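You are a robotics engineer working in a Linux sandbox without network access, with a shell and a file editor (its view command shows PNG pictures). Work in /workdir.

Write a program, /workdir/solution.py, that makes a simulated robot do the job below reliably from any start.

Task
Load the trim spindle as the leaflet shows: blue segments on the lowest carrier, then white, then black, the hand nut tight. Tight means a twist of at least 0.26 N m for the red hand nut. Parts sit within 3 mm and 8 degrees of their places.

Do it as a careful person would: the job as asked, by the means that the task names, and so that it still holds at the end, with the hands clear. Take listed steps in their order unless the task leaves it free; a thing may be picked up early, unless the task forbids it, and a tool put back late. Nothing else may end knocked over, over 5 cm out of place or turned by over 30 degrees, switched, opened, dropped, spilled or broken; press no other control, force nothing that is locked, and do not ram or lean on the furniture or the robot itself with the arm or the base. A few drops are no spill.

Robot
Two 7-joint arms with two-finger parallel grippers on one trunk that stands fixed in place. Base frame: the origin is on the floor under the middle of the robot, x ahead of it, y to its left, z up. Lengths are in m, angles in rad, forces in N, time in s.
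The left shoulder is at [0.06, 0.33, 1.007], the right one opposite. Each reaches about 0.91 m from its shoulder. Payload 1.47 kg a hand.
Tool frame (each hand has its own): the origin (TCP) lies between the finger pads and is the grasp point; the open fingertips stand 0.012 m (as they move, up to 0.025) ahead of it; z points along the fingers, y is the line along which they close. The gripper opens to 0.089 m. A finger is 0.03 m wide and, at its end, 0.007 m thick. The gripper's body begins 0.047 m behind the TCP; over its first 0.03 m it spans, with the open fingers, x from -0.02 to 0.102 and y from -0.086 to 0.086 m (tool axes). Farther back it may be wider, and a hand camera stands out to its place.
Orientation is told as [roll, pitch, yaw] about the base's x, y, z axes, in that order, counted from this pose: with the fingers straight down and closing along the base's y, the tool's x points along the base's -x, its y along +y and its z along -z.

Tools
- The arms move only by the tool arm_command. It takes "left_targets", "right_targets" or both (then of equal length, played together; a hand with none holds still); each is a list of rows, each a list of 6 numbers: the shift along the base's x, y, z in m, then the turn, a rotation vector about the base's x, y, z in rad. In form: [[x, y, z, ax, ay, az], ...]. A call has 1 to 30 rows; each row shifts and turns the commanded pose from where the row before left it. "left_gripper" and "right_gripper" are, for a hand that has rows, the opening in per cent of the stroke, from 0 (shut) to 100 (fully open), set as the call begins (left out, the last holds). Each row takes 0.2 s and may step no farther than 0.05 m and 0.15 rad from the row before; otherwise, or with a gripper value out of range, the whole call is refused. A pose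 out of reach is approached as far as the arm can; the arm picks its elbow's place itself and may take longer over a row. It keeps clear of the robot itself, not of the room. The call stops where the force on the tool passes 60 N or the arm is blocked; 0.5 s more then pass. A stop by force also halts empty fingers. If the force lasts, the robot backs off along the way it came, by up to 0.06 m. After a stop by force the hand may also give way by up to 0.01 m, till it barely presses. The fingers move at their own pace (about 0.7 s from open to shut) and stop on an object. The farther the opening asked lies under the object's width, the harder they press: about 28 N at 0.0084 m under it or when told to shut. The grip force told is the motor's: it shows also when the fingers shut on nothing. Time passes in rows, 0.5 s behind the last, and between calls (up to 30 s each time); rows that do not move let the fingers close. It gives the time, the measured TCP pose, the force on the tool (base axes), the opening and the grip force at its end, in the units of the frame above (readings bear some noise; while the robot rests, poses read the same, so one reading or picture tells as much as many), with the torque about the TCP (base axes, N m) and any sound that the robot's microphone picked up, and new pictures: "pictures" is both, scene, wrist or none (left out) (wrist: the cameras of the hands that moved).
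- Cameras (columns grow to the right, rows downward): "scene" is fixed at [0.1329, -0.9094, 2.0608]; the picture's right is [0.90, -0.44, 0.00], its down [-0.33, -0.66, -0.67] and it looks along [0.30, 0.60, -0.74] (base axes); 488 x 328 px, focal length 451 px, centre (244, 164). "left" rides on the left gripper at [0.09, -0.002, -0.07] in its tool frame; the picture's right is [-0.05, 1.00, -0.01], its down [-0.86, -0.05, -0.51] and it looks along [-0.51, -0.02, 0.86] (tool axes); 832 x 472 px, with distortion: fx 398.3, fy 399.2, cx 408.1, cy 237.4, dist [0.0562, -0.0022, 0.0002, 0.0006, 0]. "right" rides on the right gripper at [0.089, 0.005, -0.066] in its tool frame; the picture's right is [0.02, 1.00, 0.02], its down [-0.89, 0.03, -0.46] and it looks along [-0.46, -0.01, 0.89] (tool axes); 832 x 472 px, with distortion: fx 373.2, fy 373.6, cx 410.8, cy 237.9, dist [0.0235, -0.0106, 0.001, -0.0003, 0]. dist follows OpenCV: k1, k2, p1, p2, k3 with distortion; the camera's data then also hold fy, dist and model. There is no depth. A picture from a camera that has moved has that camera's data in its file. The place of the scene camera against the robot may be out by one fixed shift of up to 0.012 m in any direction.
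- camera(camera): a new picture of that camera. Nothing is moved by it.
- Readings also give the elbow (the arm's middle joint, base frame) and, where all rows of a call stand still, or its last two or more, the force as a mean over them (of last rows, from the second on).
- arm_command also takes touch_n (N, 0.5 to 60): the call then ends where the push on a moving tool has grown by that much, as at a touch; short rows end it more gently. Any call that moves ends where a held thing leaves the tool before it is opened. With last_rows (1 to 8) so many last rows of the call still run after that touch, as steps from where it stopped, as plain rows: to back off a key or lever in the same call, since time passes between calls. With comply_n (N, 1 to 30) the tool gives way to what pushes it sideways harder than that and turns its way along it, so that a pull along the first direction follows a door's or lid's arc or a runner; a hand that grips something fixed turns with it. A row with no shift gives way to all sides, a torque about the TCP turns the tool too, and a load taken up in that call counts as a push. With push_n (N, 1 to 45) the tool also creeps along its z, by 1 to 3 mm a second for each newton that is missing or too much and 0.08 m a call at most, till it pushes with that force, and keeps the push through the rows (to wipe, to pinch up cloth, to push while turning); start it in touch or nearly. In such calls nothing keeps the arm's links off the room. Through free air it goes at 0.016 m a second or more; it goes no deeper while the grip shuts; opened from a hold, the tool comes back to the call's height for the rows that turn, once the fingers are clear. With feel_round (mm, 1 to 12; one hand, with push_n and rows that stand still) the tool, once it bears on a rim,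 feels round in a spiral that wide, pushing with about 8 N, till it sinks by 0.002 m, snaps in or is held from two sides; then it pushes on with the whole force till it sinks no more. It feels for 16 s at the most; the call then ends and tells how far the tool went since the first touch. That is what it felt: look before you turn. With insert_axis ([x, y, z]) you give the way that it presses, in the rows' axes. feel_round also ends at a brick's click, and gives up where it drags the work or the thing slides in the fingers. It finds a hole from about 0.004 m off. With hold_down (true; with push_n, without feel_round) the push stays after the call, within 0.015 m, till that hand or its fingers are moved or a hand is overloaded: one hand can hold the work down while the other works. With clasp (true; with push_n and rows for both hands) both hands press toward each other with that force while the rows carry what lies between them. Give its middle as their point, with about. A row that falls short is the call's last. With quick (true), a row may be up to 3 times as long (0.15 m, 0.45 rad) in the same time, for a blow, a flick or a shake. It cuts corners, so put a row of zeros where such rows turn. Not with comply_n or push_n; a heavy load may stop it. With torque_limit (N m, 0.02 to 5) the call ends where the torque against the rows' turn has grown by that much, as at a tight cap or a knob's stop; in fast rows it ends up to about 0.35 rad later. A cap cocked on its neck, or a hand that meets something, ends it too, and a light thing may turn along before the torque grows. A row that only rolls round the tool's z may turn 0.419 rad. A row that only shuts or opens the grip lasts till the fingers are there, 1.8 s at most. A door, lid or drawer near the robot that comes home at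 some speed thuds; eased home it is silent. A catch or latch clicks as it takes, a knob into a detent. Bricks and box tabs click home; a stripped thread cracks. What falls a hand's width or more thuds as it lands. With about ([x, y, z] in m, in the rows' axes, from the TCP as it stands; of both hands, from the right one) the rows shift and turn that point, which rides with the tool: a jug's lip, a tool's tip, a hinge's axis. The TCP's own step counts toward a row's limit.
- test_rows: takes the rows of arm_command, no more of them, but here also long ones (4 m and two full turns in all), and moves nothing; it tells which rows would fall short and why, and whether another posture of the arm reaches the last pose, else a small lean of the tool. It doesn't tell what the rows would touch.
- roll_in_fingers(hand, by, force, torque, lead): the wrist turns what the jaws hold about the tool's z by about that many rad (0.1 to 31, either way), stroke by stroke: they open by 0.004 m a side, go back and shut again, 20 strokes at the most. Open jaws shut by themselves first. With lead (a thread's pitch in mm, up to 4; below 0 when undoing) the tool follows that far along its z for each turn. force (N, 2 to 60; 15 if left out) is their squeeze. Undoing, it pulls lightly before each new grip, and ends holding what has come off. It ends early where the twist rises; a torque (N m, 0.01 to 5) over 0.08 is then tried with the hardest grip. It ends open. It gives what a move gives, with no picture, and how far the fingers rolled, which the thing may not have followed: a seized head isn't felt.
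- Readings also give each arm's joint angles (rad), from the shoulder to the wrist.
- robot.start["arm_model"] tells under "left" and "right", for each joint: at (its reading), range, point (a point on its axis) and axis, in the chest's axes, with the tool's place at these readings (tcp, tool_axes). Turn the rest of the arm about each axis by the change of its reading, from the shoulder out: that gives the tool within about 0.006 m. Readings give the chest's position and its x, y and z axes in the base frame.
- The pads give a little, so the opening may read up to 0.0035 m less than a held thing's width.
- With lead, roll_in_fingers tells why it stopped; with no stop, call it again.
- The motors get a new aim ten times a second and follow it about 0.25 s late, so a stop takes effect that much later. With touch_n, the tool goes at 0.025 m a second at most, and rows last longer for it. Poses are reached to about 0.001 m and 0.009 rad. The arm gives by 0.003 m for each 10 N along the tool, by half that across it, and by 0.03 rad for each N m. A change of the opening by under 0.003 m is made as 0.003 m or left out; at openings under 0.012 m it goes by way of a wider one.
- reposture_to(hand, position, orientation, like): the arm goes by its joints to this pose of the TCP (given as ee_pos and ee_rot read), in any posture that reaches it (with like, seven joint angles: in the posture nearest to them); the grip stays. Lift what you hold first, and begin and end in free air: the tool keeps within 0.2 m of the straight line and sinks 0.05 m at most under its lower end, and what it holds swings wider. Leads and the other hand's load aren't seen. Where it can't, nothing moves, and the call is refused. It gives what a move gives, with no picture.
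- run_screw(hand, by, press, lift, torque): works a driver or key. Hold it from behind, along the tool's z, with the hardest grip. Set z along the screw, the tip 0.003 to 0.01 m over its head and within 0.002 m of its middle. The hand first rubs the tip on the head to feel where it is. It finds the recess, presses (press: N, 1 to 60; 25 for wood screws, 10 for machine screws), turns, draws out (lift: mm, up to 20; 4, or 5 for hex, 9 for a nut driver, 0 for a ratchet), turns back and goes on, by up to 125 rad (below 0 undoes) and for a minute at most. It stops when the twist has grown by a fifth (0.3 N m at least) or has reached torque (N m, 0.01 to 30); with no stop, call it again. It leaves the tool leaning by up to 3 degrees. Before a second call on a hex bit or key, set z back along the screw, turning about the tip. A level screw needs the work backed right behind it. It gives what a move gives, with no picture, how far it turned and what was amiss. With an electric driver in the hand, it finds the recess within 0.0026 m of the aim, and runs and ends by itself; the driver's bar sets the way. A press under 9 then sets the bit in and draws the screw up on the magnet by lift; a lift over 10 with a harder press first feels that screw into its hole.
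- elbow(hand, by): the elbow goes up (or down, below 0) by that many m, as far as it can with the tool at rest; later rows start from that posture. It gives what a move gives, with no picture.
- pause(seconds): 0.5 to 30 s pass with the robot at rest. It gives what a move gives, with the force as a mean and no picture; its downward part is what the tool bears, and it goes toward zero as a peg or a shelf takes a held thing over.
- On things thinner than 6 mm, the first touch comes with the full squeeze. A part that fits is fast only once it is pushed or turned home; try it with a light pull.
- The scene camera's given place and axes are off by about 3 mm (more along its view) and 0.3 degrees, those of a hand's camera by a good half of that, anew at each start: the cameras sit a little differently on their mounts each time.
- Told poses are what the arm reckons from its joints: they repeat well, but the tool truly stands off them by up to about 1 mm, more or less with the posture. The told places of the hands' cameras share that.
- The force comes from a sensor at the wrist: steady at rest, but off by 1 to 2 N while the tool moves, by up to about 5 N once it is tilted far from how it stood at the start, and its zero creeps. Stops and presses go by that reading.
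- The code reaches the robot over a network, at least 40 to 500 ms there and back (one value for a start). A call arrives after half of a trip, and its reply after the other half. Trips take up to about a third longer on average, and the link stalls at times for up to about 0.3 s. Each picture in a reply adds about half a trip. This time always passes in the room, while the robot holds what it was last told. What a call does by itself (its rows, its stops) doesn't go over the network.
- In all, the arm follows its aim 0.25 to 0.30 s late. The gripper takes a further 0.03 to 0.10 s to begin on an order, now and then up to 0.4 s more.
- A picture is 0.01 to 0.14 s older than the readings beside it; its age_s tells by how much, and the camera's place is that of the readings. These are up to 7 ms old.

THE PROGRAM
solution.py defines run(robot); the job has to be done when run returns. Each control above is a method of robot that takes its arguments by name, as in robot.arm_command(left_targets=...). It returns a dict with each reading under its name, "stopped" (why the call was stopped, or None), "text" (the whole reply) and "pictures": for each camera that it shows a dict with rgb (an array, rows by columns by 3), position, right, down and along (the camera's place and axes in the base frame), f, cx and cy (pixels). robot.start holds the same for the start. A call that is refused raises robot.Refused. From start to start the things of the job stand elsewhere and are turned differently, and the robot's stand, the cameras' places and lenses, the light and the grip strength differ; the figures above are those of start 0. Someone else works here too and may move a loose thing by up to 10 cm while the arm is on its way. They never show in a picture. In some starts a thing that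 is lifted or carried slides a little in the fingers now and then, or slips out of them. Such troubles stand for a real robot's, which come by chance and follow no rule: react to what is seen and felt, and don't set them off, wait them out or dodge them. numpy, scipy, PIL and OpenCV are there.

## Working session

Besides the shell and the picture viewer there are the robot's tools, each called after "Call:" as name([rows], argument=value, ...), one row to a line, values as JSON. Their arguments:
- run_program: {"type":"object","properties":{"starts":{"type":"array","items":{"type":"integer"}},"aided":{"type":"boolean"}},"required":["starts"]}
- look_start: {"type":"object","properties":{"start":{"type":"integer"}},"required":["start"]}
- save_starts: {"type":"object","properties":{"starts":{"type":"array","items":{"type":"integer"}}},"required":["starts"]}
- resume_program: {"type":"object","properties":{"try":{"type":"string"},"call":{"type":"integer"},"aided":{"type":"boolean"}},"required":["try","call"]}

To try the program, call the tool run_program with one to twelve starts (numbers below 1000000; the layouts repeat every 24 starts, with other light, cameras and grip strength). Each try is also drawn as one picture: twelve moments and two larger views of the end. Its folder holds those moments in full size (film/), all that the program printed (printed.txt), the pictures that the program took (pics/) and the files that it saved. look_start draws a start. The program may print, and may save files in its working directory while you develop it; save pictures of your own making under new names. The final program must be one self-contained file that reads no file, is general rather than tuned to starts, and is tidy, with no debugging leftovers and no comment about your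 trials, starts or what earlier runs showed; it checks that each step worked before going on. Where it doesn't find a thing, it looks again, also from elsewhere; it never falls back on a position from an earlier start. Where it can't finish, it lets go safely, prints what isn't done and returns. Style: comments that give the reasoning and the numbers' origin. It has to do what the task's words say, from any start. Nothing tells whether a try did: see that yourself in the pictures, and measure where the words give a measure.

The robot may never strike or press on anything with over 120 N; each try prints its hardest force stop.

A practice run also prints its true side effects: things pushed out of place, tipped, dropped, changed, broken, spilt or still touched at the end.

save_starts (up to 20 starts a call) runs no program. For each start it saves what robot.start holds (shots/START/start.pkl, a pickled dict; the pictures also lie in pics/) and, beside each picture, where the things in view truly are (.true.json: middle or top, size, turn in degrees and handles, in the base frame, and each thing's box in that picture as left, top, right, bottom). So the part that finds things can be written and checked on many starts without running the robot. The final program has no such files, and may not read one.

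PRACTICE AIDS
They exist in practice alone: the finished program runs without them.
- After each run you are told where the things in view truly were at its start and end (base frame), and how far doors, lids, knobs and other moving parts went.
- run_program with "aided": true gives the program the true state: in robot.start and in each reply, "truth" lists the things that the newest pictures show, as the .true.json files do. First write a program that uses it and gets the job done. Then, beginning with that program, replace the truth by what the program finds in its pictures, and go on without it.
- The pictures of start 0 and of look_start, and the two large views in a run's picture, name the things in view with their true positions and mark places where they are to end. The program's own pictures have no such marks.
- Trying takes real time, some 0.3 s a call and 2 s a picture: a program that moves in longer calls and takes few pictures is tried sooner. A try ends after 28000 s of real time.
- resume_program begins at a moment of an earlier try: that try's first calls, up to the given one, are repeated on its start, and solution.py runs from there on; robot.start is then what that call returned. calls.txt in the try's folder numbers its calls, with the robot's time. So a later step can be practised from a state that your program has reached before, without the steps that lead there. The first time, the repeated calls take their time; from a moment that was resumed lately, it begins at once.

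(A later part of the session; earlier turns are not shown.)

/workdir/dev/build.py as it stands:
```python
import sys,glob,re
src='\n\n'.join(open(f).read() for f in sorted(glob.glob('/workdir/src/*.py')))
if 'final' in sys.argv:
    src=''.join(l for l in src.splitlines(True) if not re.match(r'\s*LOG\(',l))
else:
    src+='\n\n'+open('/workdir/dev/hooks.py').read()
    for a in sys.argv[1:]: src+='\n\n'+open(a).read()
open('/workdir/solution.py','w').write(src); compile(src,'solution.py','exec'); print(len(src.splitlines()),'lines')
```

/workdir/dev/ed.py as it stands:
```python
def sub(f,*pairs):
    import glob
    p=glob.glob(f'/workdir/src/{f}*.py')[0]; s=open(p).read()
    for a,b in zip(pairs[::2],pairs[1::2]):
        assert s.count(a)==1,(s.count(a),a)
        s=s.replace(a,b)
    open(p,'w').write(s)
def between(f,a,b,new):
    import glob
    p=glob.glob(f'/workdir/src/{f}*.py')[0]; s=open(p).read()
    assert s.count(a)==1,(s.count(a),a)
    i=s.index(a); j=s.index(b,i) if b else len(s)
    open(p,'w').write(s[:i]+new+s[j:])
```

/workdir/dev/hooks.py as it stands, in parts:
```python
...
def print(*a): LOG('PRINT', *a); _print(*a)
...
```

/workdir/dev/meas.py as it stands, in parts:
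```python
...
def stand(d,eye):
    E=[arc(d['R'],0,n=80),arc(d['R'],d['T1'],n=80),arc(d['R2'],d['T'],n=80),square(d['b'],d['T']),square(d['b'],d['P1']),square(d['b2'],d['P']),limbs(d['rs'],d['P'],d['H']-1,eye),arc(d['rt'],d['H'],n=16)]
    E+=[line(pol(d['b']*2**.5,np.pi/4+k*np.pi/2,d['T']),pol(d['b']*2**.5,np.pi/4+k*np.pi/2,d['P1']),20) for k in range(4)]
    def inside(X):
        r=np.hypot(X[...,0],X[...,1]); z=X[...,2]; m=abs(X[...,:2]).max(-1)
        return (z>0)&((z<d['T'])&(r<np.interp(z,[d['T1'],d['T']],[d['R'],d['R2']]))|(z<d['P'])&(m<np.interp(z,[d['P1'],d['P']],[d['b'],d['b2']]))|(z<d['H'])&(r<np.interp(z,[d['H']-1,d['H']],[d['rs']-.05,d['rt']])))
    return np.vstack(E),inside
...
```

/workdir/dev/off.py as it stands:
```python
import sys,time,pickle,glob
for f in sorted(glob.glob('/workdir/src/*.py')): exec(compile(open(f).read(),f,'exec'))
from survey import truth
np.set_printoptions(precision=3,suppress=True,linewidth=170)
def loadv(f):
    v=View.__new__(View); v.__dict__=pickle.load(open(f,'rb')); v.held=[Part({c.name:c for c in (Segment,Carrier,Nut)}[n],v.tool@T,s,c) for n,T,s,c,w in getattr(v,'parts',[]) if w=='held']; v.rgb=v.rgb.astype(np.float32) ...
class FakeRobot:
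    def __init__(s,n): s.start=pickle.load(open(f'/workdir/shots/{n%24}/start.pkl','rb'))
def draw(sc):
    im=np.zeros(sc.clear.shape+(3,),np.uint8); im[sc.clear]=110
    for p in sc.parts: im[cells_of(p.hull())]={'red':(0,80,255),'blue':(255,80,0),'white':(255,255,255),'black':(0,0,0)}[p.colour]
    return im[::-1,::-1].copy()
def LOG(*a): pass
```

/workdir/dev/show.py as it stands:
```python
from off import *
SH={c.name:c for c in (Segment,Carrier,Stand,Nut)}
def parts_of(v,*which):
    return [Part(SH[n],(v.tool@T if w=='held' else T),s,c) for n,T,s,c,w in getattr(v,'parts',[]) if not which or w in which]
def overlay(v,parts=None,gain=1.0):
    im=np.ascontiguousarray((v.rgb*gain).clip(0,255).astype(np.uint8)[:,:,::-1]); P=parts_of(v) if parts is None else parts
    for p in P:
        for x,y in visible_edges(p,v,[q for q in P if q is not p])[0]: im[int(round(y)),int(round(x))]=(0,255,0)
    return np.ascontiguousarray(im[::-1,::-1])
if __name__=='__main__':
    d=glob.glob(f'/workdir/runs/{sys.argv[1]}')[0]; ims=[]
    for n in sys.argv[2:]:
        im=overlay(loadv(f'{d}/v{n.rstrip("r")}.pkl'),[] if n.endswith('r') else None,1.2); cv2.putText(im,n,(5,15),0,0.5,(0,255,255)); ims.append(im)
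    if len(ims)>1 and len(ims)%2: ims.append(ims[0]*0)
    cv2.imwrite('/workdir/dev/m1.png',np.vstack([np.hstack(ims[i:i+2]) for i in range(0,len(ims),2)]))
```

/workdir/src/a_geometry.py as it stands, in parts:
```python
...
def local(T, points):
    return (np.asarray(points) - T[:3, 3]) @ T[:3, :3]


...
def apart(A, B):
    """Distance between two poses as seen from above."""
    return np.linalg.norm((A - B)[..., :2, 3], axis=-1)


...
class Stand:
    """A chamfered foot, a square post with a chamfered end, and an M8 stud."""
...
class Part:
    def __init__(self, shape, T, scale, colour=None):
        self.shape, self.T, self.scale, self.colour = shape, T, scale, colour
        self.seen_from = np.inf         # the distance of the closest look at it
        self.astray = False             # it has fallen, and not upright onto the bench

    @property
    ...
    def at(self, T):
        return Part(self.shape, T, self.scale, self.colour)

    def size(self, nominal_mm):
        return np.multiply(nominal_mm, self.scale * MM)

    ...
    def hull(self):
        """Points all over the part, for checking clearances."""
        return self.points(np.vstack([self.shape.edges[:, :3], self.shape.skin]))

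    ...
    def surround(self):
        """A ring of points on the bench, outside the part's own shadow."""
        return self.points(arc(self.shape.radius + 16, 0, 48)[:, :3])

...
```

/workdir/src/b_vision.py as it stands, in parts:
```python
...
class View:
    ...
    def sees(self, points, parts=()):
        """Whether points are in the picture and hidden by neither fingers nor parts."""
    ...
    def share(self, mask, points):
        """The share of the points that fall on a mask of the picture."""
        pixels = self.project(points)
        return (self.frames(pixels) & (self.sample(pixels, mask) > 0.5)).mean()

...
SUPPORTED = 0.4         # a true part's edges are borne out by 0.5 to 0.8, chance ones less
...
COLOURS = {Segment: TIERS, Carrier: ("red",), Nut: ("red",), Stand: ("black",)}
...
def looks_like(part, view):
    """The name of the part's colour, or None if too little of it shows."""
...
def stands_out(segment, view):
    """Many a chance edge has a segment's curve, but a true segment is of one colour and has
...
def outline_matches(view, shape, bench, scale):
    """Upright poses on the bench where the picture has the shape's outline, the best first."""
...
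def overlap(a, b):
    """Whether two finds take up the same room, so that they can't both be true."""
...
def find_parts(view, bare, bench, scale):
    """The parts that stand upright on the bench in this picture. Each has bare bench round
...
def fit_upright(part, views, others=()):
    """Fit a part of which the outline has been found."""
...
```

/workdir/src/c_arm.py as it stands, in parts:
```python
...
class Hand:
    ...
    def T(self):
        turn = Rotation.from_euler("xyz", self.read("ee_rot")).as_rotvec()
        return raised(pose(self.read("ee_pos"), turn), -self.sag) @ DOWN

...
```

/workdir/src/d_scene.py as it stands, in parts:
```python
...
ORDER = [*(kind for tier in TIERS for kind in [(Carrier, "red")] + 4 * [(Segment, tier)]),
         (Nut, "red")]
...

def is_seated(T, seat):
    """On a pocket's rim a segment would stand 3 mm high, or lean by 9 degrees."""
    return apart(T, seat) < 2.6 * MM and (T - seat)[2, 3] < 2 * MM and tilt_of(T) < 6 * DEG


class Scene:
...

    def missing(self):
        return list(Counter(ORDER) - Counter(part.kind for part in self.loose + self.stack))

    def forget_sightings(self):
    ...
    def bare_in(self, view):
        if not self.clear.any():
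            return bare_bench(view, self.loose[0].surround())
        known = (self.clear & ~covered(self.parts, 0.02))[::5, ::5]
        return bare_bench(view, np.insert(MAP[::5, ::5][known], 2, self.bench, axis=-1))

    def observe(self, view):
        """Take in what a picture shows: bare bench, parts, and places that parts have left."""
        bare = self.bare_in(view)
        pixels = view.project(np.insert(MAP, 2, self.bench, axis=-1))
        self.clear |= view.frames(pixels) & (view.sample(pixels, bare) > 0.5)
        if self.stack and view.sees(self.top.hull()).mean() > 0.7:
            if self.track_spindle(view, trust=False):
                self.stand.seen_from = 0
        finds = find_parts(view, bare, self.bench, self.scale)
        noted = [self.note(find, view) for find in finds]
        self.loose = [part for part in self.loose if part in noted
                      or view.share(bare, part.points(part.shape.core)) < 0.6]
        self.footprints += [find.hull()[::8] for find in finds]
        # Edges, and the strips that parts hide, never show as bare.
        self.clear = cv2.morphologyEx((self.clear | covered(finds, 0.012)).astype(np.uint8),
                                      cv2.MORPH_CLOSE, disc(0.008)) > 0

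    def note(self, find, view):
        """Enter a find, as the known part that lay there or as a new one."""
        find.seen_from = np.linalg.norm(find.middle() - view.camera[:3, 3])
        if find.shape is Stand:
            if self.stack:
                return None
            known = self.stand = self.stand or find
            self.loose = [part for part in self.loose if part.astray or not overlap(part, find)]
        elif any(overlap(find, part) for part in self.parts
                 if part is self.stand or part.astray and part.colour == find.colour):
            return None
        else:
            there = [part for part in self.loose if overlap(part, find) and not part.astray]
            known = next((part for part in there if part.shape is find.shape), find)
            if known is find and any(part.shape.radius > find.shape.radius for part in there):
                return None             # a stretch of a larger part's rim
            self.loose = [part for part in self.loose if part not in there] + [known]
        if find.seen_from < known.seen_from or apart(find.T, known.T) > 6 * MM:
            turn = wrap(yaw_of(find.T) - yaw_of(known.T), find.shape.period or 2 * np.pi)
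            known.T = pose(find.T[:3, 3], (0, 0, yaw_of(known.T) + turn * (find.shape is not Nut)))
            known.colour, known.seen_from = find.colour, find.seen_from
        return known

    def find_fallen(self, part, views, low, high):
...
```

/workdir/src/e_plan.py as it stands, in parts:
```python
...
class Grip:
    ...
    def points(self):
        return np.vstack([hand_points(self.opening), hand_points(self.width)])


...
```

View /workdir/dev/m1.png

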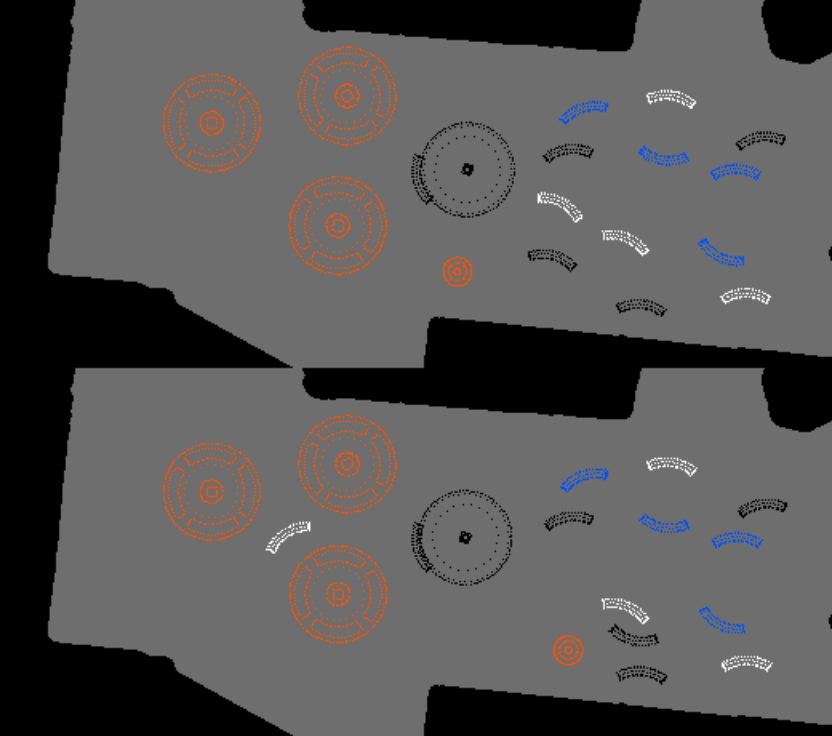

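```bash
cd /workdir/dev && sed -n '/^def outline_matches/,/^def fallen_guesses/p' ../src/b_vision.py; cat > t13.py <<'E'
from show import *
for d,tr in (('030_start40',(0.676,0.067)),('030_start38',(0.609,0.269))):
    d='/workdir/runs/'+d
    ref=loadv(f'{d}/v14.pkl'); P=parts_of(ref,'loose','stand'); car=[p for p in P if p.shape is Carrier][0]
    s=Scene(car); vs=[loadv(f'{d}/v{k}.pkl') for k in range(18)]
    for v in vs: s.observe(v)
    for k,v in enumerate(vs):
        st=parts_of(v,'stand'); out=[]
        for f in find_parts(v,s.bare_in(v),s.bench,s.scale):
            if f.colour=='black' and np.linalg.norm(f.T[:2,3]-tr)<0.075: out.append((str(f),np.round((f.T[:2,3]-tr)*1e3).tolist(),round(float(fit_upright(f,[v])),2)))
        if out or k in(8,14): print(k,st and (np.round((st[0].T[:2,3]-tr)*1e3),round(st[0].T[2,3],3),round(st[0].scale,3)),out)
E
OMP_NUM_THREADS=1 python t13.py
```

```text
def outline_matches(view, shape, bench, scale):
    """Upright poses on the bench where the picture has the shape's outline, the best first."""
    side = np.arange(-0.5, 0.5, GRID)   # farther off, the view is too slanted
    x, y = view.camera[0, 3] + side, view.camera[1, 3] + side
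    z = bench + shape.outline_z * scale * MM
    framed = ndimage.binary_dilation(view.frames(grid_pixels(view, x[::10], y[::10], z)))
    if not framed.any():
        return []
    x, y = x[framed.any(1).repeat(10)[:len(x)]], y[framed.any(0).repeat(10)[:len(y)]]
    outline = shape.edges[np.isclose(shape.edges[:, [2, 5]], (shape.outline_z, 0)).all(1)]
    outline[:, :3] *= scale
    return [pose((*place, bench), (0, 0, yaw)) for _, *place, yaw in matches(
        flat_edges([view], x, y, z), x, y, outline, yaws_of(shape), 0.42)]


def overlap(a, b):
    """Whether two finds take up the same room, so that they can't both be true."""
    (cores, reach), (other_cores, other_reach) = (
        (part.points(Segment.skin), 5.5) if part.shape is Segment
        else (part.T[None, :3, 3], part.shape.radius - 5) for part in (a, b))
    gaps = np.linalg.norm((cores[:, None] - other_cores)[..., :2], axis=-1)
    return gaps.min() < a.size(reach + other_reach)


def find_parts(view, bare, bench, scale):
    """The parts that stand upright on the bench in this picture. Each has bare bench round
    much of it, which the drawings on the leaflet have not."""
    found = []
    for shape in (Carrier, Stand, Nut, Segment):
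        finds = []
        for T in outline_matches(view, shape, bench, scale)[:150 if shape is Segment else 20]:
            part = Part(shape, T, scale)
            if (view.share(bare, part.surround()) < 0.25
                    or any(overlap(part, other) for other in found)
                    or looks_like(part, view) not in COLOURS[shape]
                    or view.sees(part.hull()).mean() < (0.85 if shape is Segment else 0.55)):
                continue
            support = fit_upright(part, [view])
            part.colour = looks_like(part, view)
            if part.colour and shape is Segment:
                support *= stands_out(part, view)
            if support > SUPPORTED and part.colour in COLOURS[shape]:
                finds.append((support, part))
        for _, part in sorted(finds, key=lambda find: -find[0]):
            if not any(overlap(part, other) for other in found):
                found.append(part)
    return found


def fit_upright(part, views, others=()):
    """Fit a part of which the outline has been found."""
    support = fit(part, views, spread(xy=2, yaw=3 if part.shape.period else 0), others)
    if part.shape is Stand:             # its round foot doesn't tell how the post is turned
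        trials = [part.at(part.T @ yawed(a * DEG)) for a in range(-30, 60, 15)]
        supports = [fit(trial, views, spread(xy=0.5, yaw=4), others) for trial in trials]
        support, part.T = max(supports), trials[np.argmax(supports)].T
    return support


def fallen_guesses(part, views, low, high):
0 [] [('stand', [1.0, -0.0], 0.73)]
1 [] [('stand', [2.0, -0.0], 0.78)]
2 (array([ 1., -3.]), np.float64(0.732), np.float64(0.975)) [('stand', [2.0, -3.0], 0.59)]
3 (array([ 1., -3.]), np.float64(0.732), np.float64(0.975)) [('stand', [0.0, -2.0], 0.71)]
6 (array([ 1., -2.]), np.float64(0.732), np.float64(0.975)) [('stand', [2.0, 0.0], 0.81)]
7 (array([ 1., -2.]), np.float64(0.732), np.float64(0.975)) [('stand', [1.0, -1.0], 0.75)]
8 (array([ 1., -2.]), np.float64(0.736), np.float64(0.975)) [('black segment', [-14.0, -62.0], 0.41)]
11 (array([ 1., -2.]), np.float64(0.736), np.float64(0.975)) [('stand', [-3.0, 2.0], 0.68)]
14 (array([ 1., -2.]), np.float64(0.736), np.float64(0.975)) [('stand', [-0.0, 0.0], 0.71)]
16 (array([-0.,  0.]), np.float64(0.736), np.float64(0.975)) [('stand', [0.0, 1.0], 0.72)]
0 [] [('stand', [2.0, 2.0], 0.77)]
1 [] [('stand', [2.0, 2.0], 0.7)]
3 (array([2., 2.]), np.float64(0.742), np.float64(0.938)) [('stand', [4.0, 2.0], 0.68)]
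6 (array([2., 2.]), np.float64(0.742), np.float64(0.938)) [('stand', [3.0, -8.0], 0.43)]
8 (array([ 3., -9.]), np.float64(0.741), np.float64(0.938)) [('stand', [1.0, -1.0], 0.75)]
12 (array([ 3., -9.]), np.float64(0.741), np.float64(0.938)) [('stand', [4.0, -0.0], 0.76)]
14 (array([ 3., -9.]), np.float64(0.741), np.float64(0.941)) [('stand', [-0.0, 1.0], 0.65)]
15 (array([-0.,  1.]), np.float64(0.742), np.float64(0.941)) [('stand', [-0.0, 1.0], 0.76)]
16 (array([-0.,  1.]), np.float64(0.741), np.float64(0.941)) [('stand', [0.0, 1.0], 0.5)]
17 (array([0., 0.]), np.float64(0.741), np.float64(0.941)) [('stand', [-0.0, 1.0], 0.6)]
```

```bash
cd /workdir/dev && cat > e7.py <<'E'
from ed import *
sub('a','''        self.seen_from = np.inf         # the distance of the closest look at it
''','''        self.seen_from = np.inf         # the distance of the closest look at it
        self.support = 1.0              # how well the best picture has borne it out
''')
sub('b','''            support = fit_upright(part, [view])
            part.colour = looks_like(part, view)
            if part.colour and shape is Segment:
                support *= stands_out(part, view)
            if support > SUPPORTED and part.colour in COLOURS[shape]:
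                finds.append((support, part))
        for _, part in sorted(finds, key=lambda find: -find[0]):
''','''            part.support = fit_upright(part, [view])
            part.colour = looks_like(part, view)
            if part.colour and shape is Segment:
                part.support *= stands_out(part, view)
            if part.support > SUPPORTED and part.colour in COLOURS[shape]:
                finds.append(part)
        for part in sorted(finds, key=lambda part: -part.support):
''')
sub('d','''                      or view.share(bare, part.points(part.shape.core)) < 0.6]
''','''                      or view.share(bare, part.points(part.shape.core)) < 0.6]
        for kind in (self.census() - Counter(ORDER)).elements():
            if kind[0] is Segment:      # of too many, the least likely is a chance edge
                self.loose.remove(min((part for part in self.loose if part.kind == kind),
                                      key=lambda part: part.support))
''','''    def missing(self):
        return list(Counter(ORDER) - Counter(part.kind for part in self.loose + self.stack))
''','''    def census(self):
        return Counter(part.kind for part in self.loose + self.stack)

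    def missing(self):
        return list(Counter(ORDER) - self.census())
''','''            self.loose = [part for part in self.loose if part.astray or not overlap(part, find)]
        elif any(overlap(find, part) for part in self.parts
                 if part is self.stand or part.astray and part.colour == find.colour):
            return None
''','''            self.loose = [part for part in self.loose if part.astray or not hugs(part, find)]
        elif self.stand and hugs(find, self.stand) or any(
                overlap(find, part) for part in self.loose if part.astray and part.kind == find.kind):
            return None
''','''            known.colour, known.seen_from = find.colour, find.seen_from
''','''            known.colour, known.seen_from = find.colour, find.seen_from
        known.support = max(known.support, find.support)
''','''def is_seated(T, seat):''','''def hugs(find, stand):
    """Whether a find is only a stretch of the stand's foot, or of the shadow round it."""
    farthest = np.linalg.norm(local(stand.T, find.points(find.shape.skin))[:, :2], axis=1).max()
    return overlap(find, stand) or farthest < stand.size(Stand.radius + 12)


def is_seated(T, seat):''')
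E
python e7.py && python build.py; grep -n "part.colour == find.colour" ../src/*.py
```

```text
2173 lines
```

```bash
cd /workdir/dev && cat > e8.py <<'E'
from ed import *
sub('d','''        elif self.stand and hugs(find, self.stand) or any(
                overlap(find, part) for part in self.loose if part.astray and part.kind == find.kind):
            return None
''','''        elif self.stand and hugs(find, self.stand):
            return None
        elif any(part.astray and part.colour == find.colour and overlap(find, part)
                 for part in self.loose):
            return None
''')
E
python e8.py && python build.py
```

```text
2175 lines
```

Call:
run_program(starts=[40,41,42,43,44,47], aided=true)

```text
start 40: the program ran to its end; ended at 1190 s after 431 calls; force stops 0; side effects: none; picture: runs/031_start40/film.png
truly, at the start (base frame, m): spindle stand middle [0.676, 0.067, 0.797], turned -107.0 degrees; trim carrier middle [0.607, 0.226, 0.751], turned -93.0 degrees; blue trim segment middle [0.57, -0.254, 0.741], turned 64.0 degrees; blue trim segment middle [0.673, -0.271, 0.741], turned -90.0 degrees; blue trim segment middle [0.693, -0.181, 0.741], turned 82.0 degrees; blue trim segment middle [0.749, -0.081, 0.741], turned -71.0 degrees; trim carrier middle [0.768, 0.215, 0.751], turned -83.0 degrees; white trim segment middle [0.766, -0.189, 0.741], turned -97.0 degrees; white trim segment middle [0.587, -0.134, 0.741], turned -113.0 degrees; white trim segment middle [0.631, -0.052, 0.741], turned -118.0 degrees; white trim segment middle [0.519, -0.284, 0.741], turned -90.0 degrees; trim carrier middle [0.735, 0.384, 0.751], turned -89.0 degrees; black trim segment middle [0.505, -0.153, 0.741],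 turned -95.0 degrees; black trim segment middle [0.698, -0.062, 0.741], turned -82.0 degrees; black trim segment middle [0.565, -0.043, 0.741], turned -104.0 degrees; black trim segment middle [0.714, -0.303, 0.741], turned -82.0 degrees
truly, at the end (base frame, m): spindle stand middle [0.589, 0.092, 0.797], turned -88.0 degrees; trim carrier middle [0.589, 0.092, 0.766], turned -89.0 degrees; trim carrier middle [0.589, 0.092, 0.829], turned -88.0 degrees; white trim segment middle [0.59, 0.049, 0.792], turned -179.0 degrees; trim carrier middle [0.589, 0.092, 0.798], turned -88.0 degrees; black trim segment middle [0.632, 0.093, 0.824], turned -88.0 degrees; black trim segment middle [0.546, 0.091, 0.824], turned 92.0 degrees; black trim segment middle [0.588, 0.135, 0.824], turned 2.0 degrees; black trim segment middle [0.59, 0.049, 0.824], turned -178.0 degrees; red hand nut middle [0.589, 0.092, 0.855], turned -20.0 degrees; runner block middle [0.561, -0.411, 0.746], turned -145.0 degrees; end stop middle [0.626, -0.44, 0.746], turned -96.0 degrees; cavity insert middle [0.629, -0.482, 0.745], turned -2.0 degrees
Setback: the fingers have no proper hold of the carrier.
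Setback: the white segment slipped out of the fingers.
Setback: the right arm stopped in row 3 (right hand): the held thing left the tool; the commanded pose is now the measured one.
The spindle is loaded and its nut is tight.

start 41: the program ran to its end; ended at 1361 s after 503 calls; force stops 0; side effects: none; picture: runs/031_start41/film.png
truly, at the start (base frame, m): spindle stand middle [0.668, 0.249, 0.811], turned -79.0 degrees; trim carrier middle [0.509, 0.341, 0.763], turned -88.0 degrees; blue trim segment middle [0.699, -0.137, 0.753], turned -81.0 degrees; blue trim segment middle [0.616, 0.082, 0.753], turned -80.0 degrees; blue trim segment middle [0.649, -0.026, 0.753], turned -64.0 degrees; blue trim segment middle [0.543, -0.011, 0.753], turned 120.0 degrees; trim carrier middle [0.656, 0.409, 0.763], turned -57.0 degrees; white trim segment middle [0.577, 0.019, 0.753], turned -82.0 degrees; white trim segment middle [0.636, -0.11, 0.753], turned 86.0 degrees; white trim segment middle [0.701, 0.111, 0.753], turned -47.0 degrees; white trim segment middle [0.554, -0.103, 0.753], turned 100.0 degrees; trim carrier middle [0.492, 0.545, 0.763], turned -75.0 degrees; black trim segment middle [0.71, 0.023, 0.753], turned 66.0 degrees; black trim segment middle [0.778, 0.126, 0.753], turned -71.0 degrees; black trim segment middle [0.564, 0.112, 0.753], turned -109.0 degrees; black trim segment middle [0.758, -0.06, 0.753], turned -45.0 degrees
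truly, at the end (base frame, m): spindle stand middle [0.637, 0.249, 0.811], turned -55.0 degrees; trim carrier middle [0.637, 0.249, 0.812], turned -55.0 degrees; blue trim segment middle [0.664, 0.213, 0.774], turned -144.0 degrees; blue trim segment middle [0.6, 0.222, 0.774], turned 126.0 degrees; trim carrier middle [0.637, 0.249, 0.779], turned -53.0 degrees; white trim segment middle [0.664, 0.212, 0.806], turned -144.0 degrees; white trim segment middle [0.601, 0.222, 0.806], turned 125.0 degrees; trim carrier middle [0.637, 0.249, 0.844], turned -144.0 degrees; black trim segment middle [0.611, 0.285, 0.838], turned 36.0 degrees; black trim segment middle [0.674, 0.274, 0.838], turned -54.0 degrees; black trim segment middle [0.664, 0.212, 0.838], turned -144.0 degrees; black trim segment middle [0.601, 0.223, 0.838], turned 126.0 degrees; red hand nut middle [0.637, 0.249, 0.87], turned -155.0 degrees; runner block middle [0.636, -0.262, 0.758], turned -26.0 degrees
Setback: the fingers have no proper hold of the blue segment.
The spindle is loaded and its nut is tight.

start 42: the program ran to its end; ended at 1276 s after 441 calls; force stops 0; side effects: none; picture: runs/031_start42/film.png
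truly, at the start (base frame, m): spindle stand middle [0.709, 0.133, 0.808], turned -106.0 degrees; trim carrier middle [0.581, 0.281, 0.761], turned -104.0 degrees; blue trim segment middle [0.572, -0.008, 0.751], turned -73.0 degrees; blue trim segment middle [0.752, -0.077, 0.751], turned -124.0 degrees; blue trim segment middle [0.772, 0.019, 0.751], turned 88.0 degrees; blue trim segment middle [0.555, -0.117, 0.751], turned -101.0 degrees; trim carrier middle [0.723, 0.274, 0.761], turned -107.0 degrees; white trim segment middle [0.694, 0.013, 0.751], turned 100.0 degrees; white trim segment middle [0.59, -0.169, 0.751], turned -85.0 degrees; white trim segment middle [0.639, -0.208, 0.751], turned 106.0 degrees; white trim segment middle [0.82, -0.219, 0.751], turned -125.0 degrees; trim carrier middle [0.581, 0.48, 0.761], turned -73.0 degrees; black trim segment middle [0.62, -0.093, 0.751], turned -106.0 degrees; black trim segment middle [0.702, -0.191, 0.751], turned -97.0 degrees; black trim segment middle [0.687, -0.087, 0.751], turned 109.0 degrees; black trim segment middle [0.632, 0.029, 0.751], turned -62.0 degrees
truly, at the end (base frame, m): spindle stand middle [0.6, 0.128, 0.808], turned -81.0 degrees; trim carrier middle [0.6, 0.128, 0.777], turned -83.0 degrees; blue trim segment middle [0.605, 0.083, 0.771], turned -173.0 degrees; trim carrier middle [0.599, 0.128, 0.809], turned -81.0 degrees; white trim segment middle [0.606, 0.083, 0.804], turned -171.0 degrees; trim carrier middle [0.6, 0.128, 0.842], turned -81.0 degrees; black trim segment middle [0.555, 0.12, 0.836], turned 99.0 degrees; black trim segment middle [0.607, 0.083, 0.836], turned -171.0 degrees; black trim segment middle [0.593, 0.172, 0.836], turned 9.0 degrees; black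 trim segment middle [0.645, 0.134, 0.836], turned -81.0 degrees; red hand nut middle [0.6, 0.128, 0.869], turned 13.0 degrees; runner block middle [0.609, -0.31, 0.755], turned -119.0 degrees
Setback: the blue segment slipped out of the fingers.
Setback: the blue segment is not where it was.
The spindle is loaded and its nut is tight.

start 43: the program ran to its end; ended at 1078 s after 348 calls; force stops 0; side effects: none; picture: runs/031_start43/film.png
truly, at the start (base frame, m): spindle stand middle [0.678, 0.275, 0.811], turned -93.0 degrees; trim carrier middle [0.505, 0.409, 0.764], turned -104.0 degrees; blue trim segment middle [0.805, 0.018, 0.755], turned 114.0 degrees; blue trim segment middle [0.734, 0.093, 0.755], turned 112.0 degrees; blue trim segment middle [0.663, 0.165, 0.755], turned -61.0 degrees; blue trim segment middle [0.738, -0.037, 0.755], turned 74.0 degrees; trim carrier middle [0.672, 0.438, 0.764], turned -73.0 degrees; white trim segment middle [0.544, 0.02, 0.755], turned -93.0 degrees; white trim segment middle [0.643, -0.072, 0.755], turned 103.0 degrees; white trim segment middle [0.653, 0.064, 0.755], turned -74.0 degrees; white trim segment middle [0.753, 0.154, 0.755], turned 119.0 degrees; trim carrier middle [0.58, 0.611, 0.764], turned -111.0 degrees; black trim segment middle [0.57, 0.104, 0.755], turned 97.0 degrees; black trim segment middle [0.611, 0.024, 0.755], turned 109.0 degrees; black trim segment middle [0.495, 0.167, 0.755], turned 106.0 degrees; black trim segment middle [0.595, -0.058, 0.755], turned -96.0 degrees
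truly, at the end (base frame, m): spindle stand middle [0.636, 0.275, 0.811], turned -92.0 degrees; trim carrier middle [0.636, 0.275, 0.812], turned -93.0 degrees; blue trim segment middle [0.637, 0.231, 0.775], turned -179.0 degrees; trim carrier middle [0.636, 0.276, 0.78], turned -89.0 degrees; white trim segment middle [0.635, 0.232, 0.806], turned 177.0 degrees; trim carrier middle [0.636, 0.275, 0.843], turned 177.0 degrees; black trim segment middle [0.633, 0.232, 0.838], turned 176.0 degrees; black trim segment middle [0.639, 0.318, 0.838], turned -3.0 degrees; black trim segment middle [0.593, 0.277, 0.838], turned 87.0 degrees; black trim segment middle [0.679, 0.273, 0.838], turned -93.0 degrees; red hand nut middle [0.636, 0.275, 0.869], turned -83.0 degrees; runner block middle [0.648, -0.181, 0.759], turned -54.0 degrees
The spindle is loaded and its nut is tight.

start 44: the program ran to its end; ended at 1289 s after 422 calls; force stops 0; side effects: none; picture: runs/031_start44/film.png
truly, at the start (base frame, m): spindle stand middle [0.746, 0.148, 0.804], turned -96.0 degrees; trim carrier middle [0.586, 0.261, 0.758], turned -95.0 degrees; blue trim segment middle [0.707, -0.218, 0.748], turned -81.0 degrees; blue trim segment middle [0.585, -0.121, 0.748], turned 110.0 degrees; blue trim segment middle [0.785, -0.059, 0.748], turned 80.0 degrees; blue trim segment middle [0.683, -0.077, 0.748], turned 115.0 degrees; trim carrier middle [0.749, 0.327, 0.758], turned -87.0 degrees; white trim segment middle [0.552, -0.211, 0.748], turned 70.0 degrees; white trim segment middle [0.642, 0.01, 0.748], turned -78.0 degrees; white trim segment middle [0.74, 0.036, 0.748], turned 114.0 degrees; white trim segment middle [0.694, 0.015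, 0.748], turned 91.0 degrees; trim carrier middle [0.671, 0.465, 0.758], turned -74.0 degrees; black trim segment middle [0.661, -0.238, 0.748], turned 102.0 degrees; black trim segment middle [0.637, -0.087, 0.748], turned 94.0 degrees; black trim segment middle [0.581, 0.019, 0.748], turned -88.0 degrees; black trim segment middle [0.749, -0.187, 0.748], turned -106.0 degrees
truly, at the end (base frame, m): spindle stand middle [0.609, 0.133, 0.804], turned -73.0 degrees; trim carrier middle [0.61, 0.132, 0.773], turned -73.0 degrees; blue trim segment middle [0.623, 0.09, 0.768], turned -162.0 degrees; trim carrier middle [0.61, 0.133, 0.837], turned -73.0 degrees; trim carrier middle [0.609, 0.133, 0.805], turned -73.0 degrees; black trim segment middle [0.597, 0.175, 0.831], turned 17.0 degrees; black trim segment middle [0.623, 0.091, 0.831], turned -163.0 degrees; black trim segment middle [0.651, 0.145, 0.831], turned -73.0 degrees; black trim segment middle [0.568, 0.121, 0.831], turned 106.0 degrees; red hand nut middle [0.609, 0.133, 0.863], turned 155.0 degrees; runner block middle [0.59, -0.352, 0.753], turned -128.0 degrees; end stop middle [0.661, -0.311, 0.752], turned -116.0 degrees
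The spindle is loaded and its nut is tight.

start 47: the program ran to its end; ended at 1257 s after 428 calls; force stops 0; side effects: none; picture: runs/031_start47/film.png
truly, at the start (base frame, m): spindle stand middle [0.684, 0.115, 0.804], turned -98.0 degrees; trim carrier middle [0.612, 0.246, 0.758], turned -79.0 degrees; blue trim segment middle [0.595, -0.034, 0.748], turned -93.0 degrees; blue trim segment middle [0.684, -0.136, 0.748], turned -109.0 degrees; blue trim segment middle [0.544, -0.235, 0.748], turned -87.0 degrees; blue trim segment middle [0.775, 0.052, 0.748], turned -96.0 degrees; trim carrier middle [0.758, 0.279, 0.758], turned -80.0 degrees; white trim segment middle [0.518, 0.007, 0.748], turned -76.0 degrees; white trim segment middle [0.788, -0.238, 0.748], turned -59.0 degrees; white trim segment middle [0.6, -0.181, 0.748], turned 76.0 degrees; white trim segment middle [0.52, -0.078, 0.748], turned 113.0 degrees; trim carrier middle [0.59, 0.421, 0.758], turned -76.0 degrees; black trim segment middle [0.641, -0.045, 0.748], turned -114.0 degrees; black trim segment middle [0.689, -0.213, 0.748], turned 113.0 degrees; black trim segment middle [0.774, -0.064, 0.748], turned 31.0 degrees; black trim segment middle [0.558, -0.142, 0.748], turned -87.0 degrees
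truly, at the end (base frame, m): spindle stand middle [0.601, 0.098, 0.804], turned -78.0 degrees; trim carrier middle [0.601, 0.098, 0.773], turned -78.0 degrees; trim carrier middle [0.601, 0.098, 0.836], turned -78.0 degrees; trim carrier middle [0.601, 0.098, 0.804], turned -78.0 degrees; black trim segment middle [0.61, 0.055, 0.83], turned -168.0 degrees; black trim segment middle [0.591, 0.14, 0.83], turned 12.0 degrees; black trim segment middle [0.644, 0.107, 0.83], turned -78.0 degrees; black trim segment middle [0.558, 0.088, 0.83], turned 103.0 degrees; red hand nut middle [0.601, 0.098, 0.861], turned -95.0 degrees; runner block middle [0.566, -0.352, 0.754], turned -139.0 degrees; end stop middle [0.662, -0.412, 0.753], turned -108.0 degrees
Setback: the stand is not where it was.
Setback: the black segment slipped out of the fingers.
The spindle is loaded and its nut is tight.
```

```bash
cd /workdir/runs && grep -B4 -A3 "right arm stopped" 031_start40/log.txt | cut -c1-150; n=$(grep -n "left the tool" 031_start40/calls_log.txt | tail -1 | cut -d: -f1); sed -n "$((n-3)),$((n+1))p" 031_start40/calls_log.txt | sed -E 's/ E\[.*\] w/ w/; s/(left|right)_targets//' | cut -c1-200; grep -E "MOVE|PRINT" 031_start41/log.txt | cut -c1-110 | head -16; for r in 029* 030* 031*; do echo -n "$(grep -c MOVE $r/log.txt) "; done
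```

```text
 547.1 v57 MOVE white segment at [0.766, -0.19] -7 right lean 20 w 61 tw 0 -> [0.616, -0.126] 113
 562.2 v58 way 32 0.161 [50 50 50 50 50 50 50 50 50 50 52]
 571.3 v59 held white segment [0.65 0.76] [ 1.2 -0.1  0.7]mm [-0.6 -2.7  0.4]deg
 573.2 v59 PRINT Setback: the white segment slipped out of the fingers.
 574.3 v59 PRINT Setback: the right arm stopped in row 3 (right hand): the held thing left the tool; the commanded pose is now the measured one.
 575.3 v59 splayed right
 606.6 v66 examine white segment [np.float64(0.73), np.float64(0.73), np.float64(0.6), np.float64(0.3)] [ 608.9 -137.6  736.4]mm [ 0.   0.  85.7]deg
 606.6 v66 MOVE white segment at [0.609, -0.138] 86 left lean -9 w 61 tw 0 SEAT
238 570.0 arm {'touch_n': 10, '': '30x[-138.2, 59.9, 22.7, 6.1, 11.6, 112.0]'} -> [ 625.3 -129.8  785.6] [ -1.3  18.2 -75. ] F[0.4, -0.4, 0.2] T[0.04, 0.06, -0.01] w0.0615 g28.2 
239 571.3 arm {'touch_n': 10, '': '3x[-9.5, 4.1, 2.3, 2.3, -0.6, 7.5]'} -> [ 616.  -126.1  788.5] [  0.2  20.1 -67. ] F[0.5, -0.3, 0.1] T[0.05, 0.07, 0.0] w0.0615 g28.3 
241 573.2 arm {'touch_n': 4, '': '7x[0.4, -0.8, -30.1, -2.8, -0.5, -0.0]'} -> [ 617.7 -126.9  775.5] [ -0.1  18.5 -67.2] F[0.3, 0.2, 5.4] T[0.02, 0.06, -0.01] w0.0 g21.7 stopped in row 6 (right hand):
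242 574.3 arm {'': '4x[0.0, 0.0, 122.8, -0.0, -0.0, -0.0]'} -> [ 616.3 -127.2  842.3] [ -0.3  18.3 -67. ] F[0.0, -0.2, -0.3] T[0.03, 0.03, -0.01] w0.0 g22.1 stopped in row 3 (right hand): the held thi
243 575.3 arm {'': '2x[0.0, 0.0, 56.0, -0.0, -0.0, 0.0]'} -> [ 616.2 -127.6  898. ] [ -0.3  18.3 -67. ] F[0.2, -0.4, -0.1] T[0.05, 0.05, -0.01] w0.0 g22.6 
 278.7 v49 MOVE stand at [0.669, 0.249] 10 left lean 0 w 12 tw 0 -> [0.64, 0.25] 35
 342.1 v56 MOVE carrier at [0.657, 0.41] 33 left lean 0 w 30 tw 0 SEAT
 377.1 v59 MOVE blue segment at [0.616, 0.082] 10 left lean -9 w 64 tw 0 SEAT
 389.6 v60 PRINT Setback: the fingers have no proper hold of the blue segment.
 412.0 v64 MOVE blue segment at [0.544, -0.012] -150 left lean -9 w 64 tw 0 SEAT
 468.5 v67 MOVE blue segment at [0.666, 0.041] 15 left lean 0 w 64 tw 0 -> [0.648, 0.066] 45
 491.0 v69 MOVE blue segment at [0.648, 0.065] 45 left lean -9 w 64 tw 0 SEAT
 527.3 v73 MOVE blue segment at [0.65, -0.026] 26 right lean 0 w 64 tw 0 -> [0.632, -0.03] 116
 550.7 v75 MOVE blue segment at [0.632, -0.029] 116 left lean -9 w 64 tw 0 SEAT
 590.9 v78 MOVE blue segment at [0.698, -0.137] 9 right lean 0 w 64 tw 0 -> [0.616, -0.046] 99
 617.9 v80 MOVE blue segment at [0.616, -0.045] 100 left lean -9 w 64 tw 0 SEAT
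 661.7 v85 MOVE carrier at [0.51, 0.341] 2 left lean 0 w 30 tw 0 SEAT
 703.8 v88 MOVE white segment at [0.577, 0.019] 8 left lean 0 w 64 tw 0 SEAT
 740.9 v92 MOVE white segment at [0.554, -0.103] -170 left lean 0 w 64 tw 0 SEAT
 782.6 v96 MOVE white segment at [0.637, -0.111] 176 left lean -9 w 64 tw 0 SEAT
 818.6 v99 MOVE white segment at [0.701, 0.111] 43 left lean 0 w 13 tw 0 -> [0.696, 0.114] 73
32 43 24 27 28 28 26 32 26 26 25 26 24 23 25 21 25 26 28 20 27 26 
```

```bash
cd /workdir/runs && head -16 031_start41/log.txt | sed 's/np.float64//g' | cut -c1-170; cd ../dev; cat > t14.py <<'E'
from show import *
d='/workdir/runs/031_start41'
for n in (8,22,50):
    v=loadv(f'{d}/v{n}.pkl'); print(n,Counter(str(p) for p in parts_of(v,'loose')),[np.round(p.T[:2,3],2).tolist() for p in parts_of(v,'loose') if p.colour=='white'])
E
python t14.py; OMP_NUM_THREADS=1 python show.py 031_start41 2r 3r
```

```text
  72.5 v15 tri 0.7451 1.008 [(<class '<run_path>.Carrier'>, 'red')]
 100.1 v18 mount 82 11 [-1.5  0.5 -3.2]mm [-0.1  0.3 -0.2]deg 1.313 0.2412 [ 0.07 -0.37 -1.1 ]
 129.8 v21 mount 68 11 [ 1.8 -1.  -1. ]mm [ 0.  -0.   0.1]deg 1.071 0.2533 [ 0.08  0.   -0.27]
 129.8 v21 felt 0.7478 1.009 -0.0006
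 180.8 v32 examine carrier []
 200.8 v35 coarse []
 257.8 v46 examine carrier []
 278.7 v49 coarse []
 278.7 v49 MOVE stand at [0.669, 0.249] 10 left lean 0 w 12 tw 0 -> [0.64, 0.25] 35
 331.8 v54 examine carrier [(0.63), (0.63)] [491.8 545.  747.1]mm [ 0.3 -0.  15.3]deg
 337.5 v55 track 0.6794 [-0.   1.1  0.5]mm [0. 0. 0.]deg
 342.1 v56 track 0.6293 [ 0.1 -1.1  0.3]mm [0. 0. 0.]deg
 342.1 v56 post -0.6843 []
 342.1 v56 MOVE carrier at [0.657, 0.41] 33 left lean 0 w 30 tw 0 SEAT
 352.3 v57 way 42 0.1619 [ 58  58  58  75  75  75  75 170 186 186 186 186 186 186]
 367.4 v58 held carrier [0.58 0.54 0.55 0.3 ] [ 0.2 -0.3  0.4]mm [-0.1 -0.1 -0.2]deg
8 Counter({'black segment': 4, 'blue segment': 4, 'white segment': 4, 'carrier': 2, 'nut': 1}) [[0.64, -0.11], [0.7, 0.11], [0.58, 0.02], [0.55, -0.1]]
22 Counter({'white segment': 4, 'black segment': 4, 'blue segment': 4, 'carrier': 2, 'nut': 1}) [[0.55, -0.1], [0.64, -0.11], [0.58, 0.02], [0.7, 0.11]]
50 Counter({'black segment': 4, 'blue segment': 4, 'white segment': 4, 'carrier': 2, 'nut': 1}) [[0.58, 0.02], [0.7, 0.11], [0.55, -0.1], [0.64, -0.11]]
```

View /workdir/dev/m1.png

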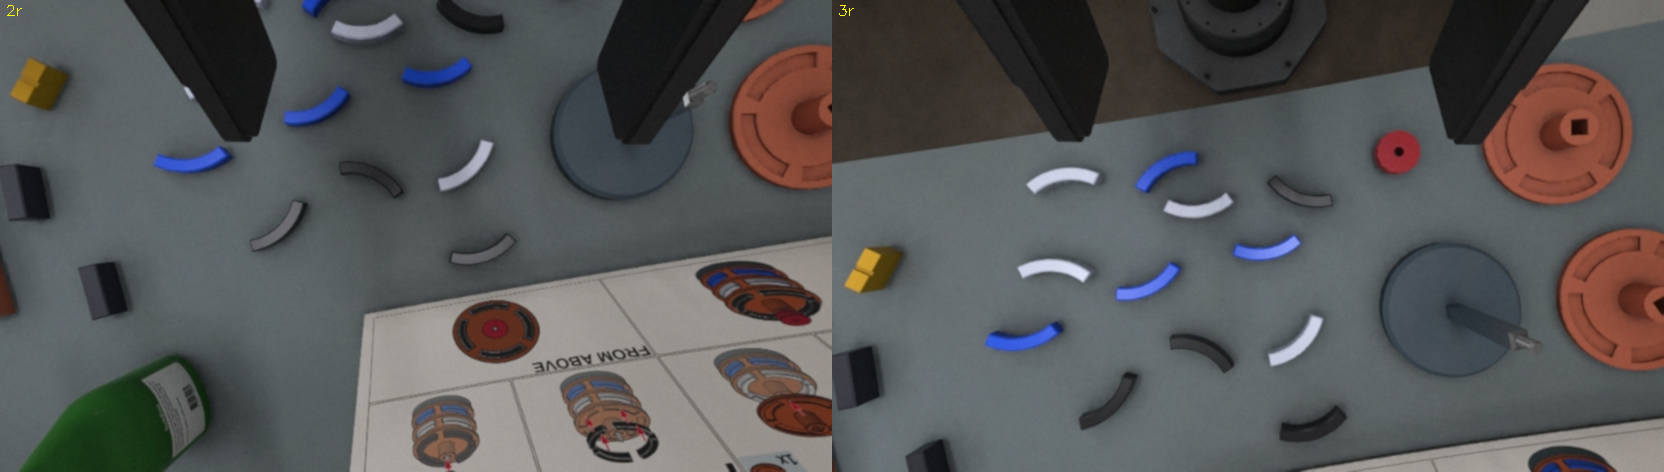

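```bash
cd /workdir/dev; cat > t14.py <<'E'
from show import *
d='/workdir/runs/031_start41'
ref=loadv(f'{d}/v56.pkl'); P=parts_of(ref,'loose'); c=max([p for p in P if p.shape is Carrier],key=lambda p:p.T[1,3])
s=Scene([p for p in P if p.shape is Carrier and p is not c][0]); vs=[loadv(f'{d}/v{k}.pkl') for k in range(16)]
ims=[]
for k,v in enumerate(vs):
    bare=s.bare_in(v); s.observe(v)
    if v.sees(c.hull()).mean()>0.2:
        m=[round(float(apart(T,c.T))*1e3) for T in outline_matches(v,Carrier,s.bench,s.scale)[:20] if apart(T,c.T)<0.02]
        print(k,np.round(v.camera[:2,3],2),round(v.sees(c.hull()).mean(),2),round(v.share(bare,c.surround()),2),looks_like(c,v),m,round(fit_upright(c.at(c.T),[v]),2))
        im=overlay(v,[c]); im[...,0]=np.where(bare[::-1,::-1]>0,200,im[...,0]); ims.append(cv2.resize(im,None,fx=.6,fy=.6))
cv2.imwrite('m1.png',np.vstack([np.hstack(ims[:3]),np.hstack(ims[3:6])]))
E
OMP_NUM_THREADS=1 python t14.py
```

```text
0 [0.6  0.32] 0.48 0.69 red [4] 0.71
12 [0.54 0.21] 0.51 0.54 red [3] 0.72Traceback (most recent call last):
  File "/workdir/dev/t14.py", line 12, in <module>
    cv2.imwrite('m1.png',np.vstack([np.hstack(ims[:3]),np.hstack(ims[3:6])]))
                                                       ~~~~~~~~~^^^^^^^^^^
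    return _nx.concatenate(arrs, 1, dtype=dtype, casting=casting)
           ~~~~~~~~~~~~~~~^^^^^^^^^^^^^^^^^^^^^^^^^^^^^^^^^^^^^^^
ValueError: need at least one array to concatenate
```

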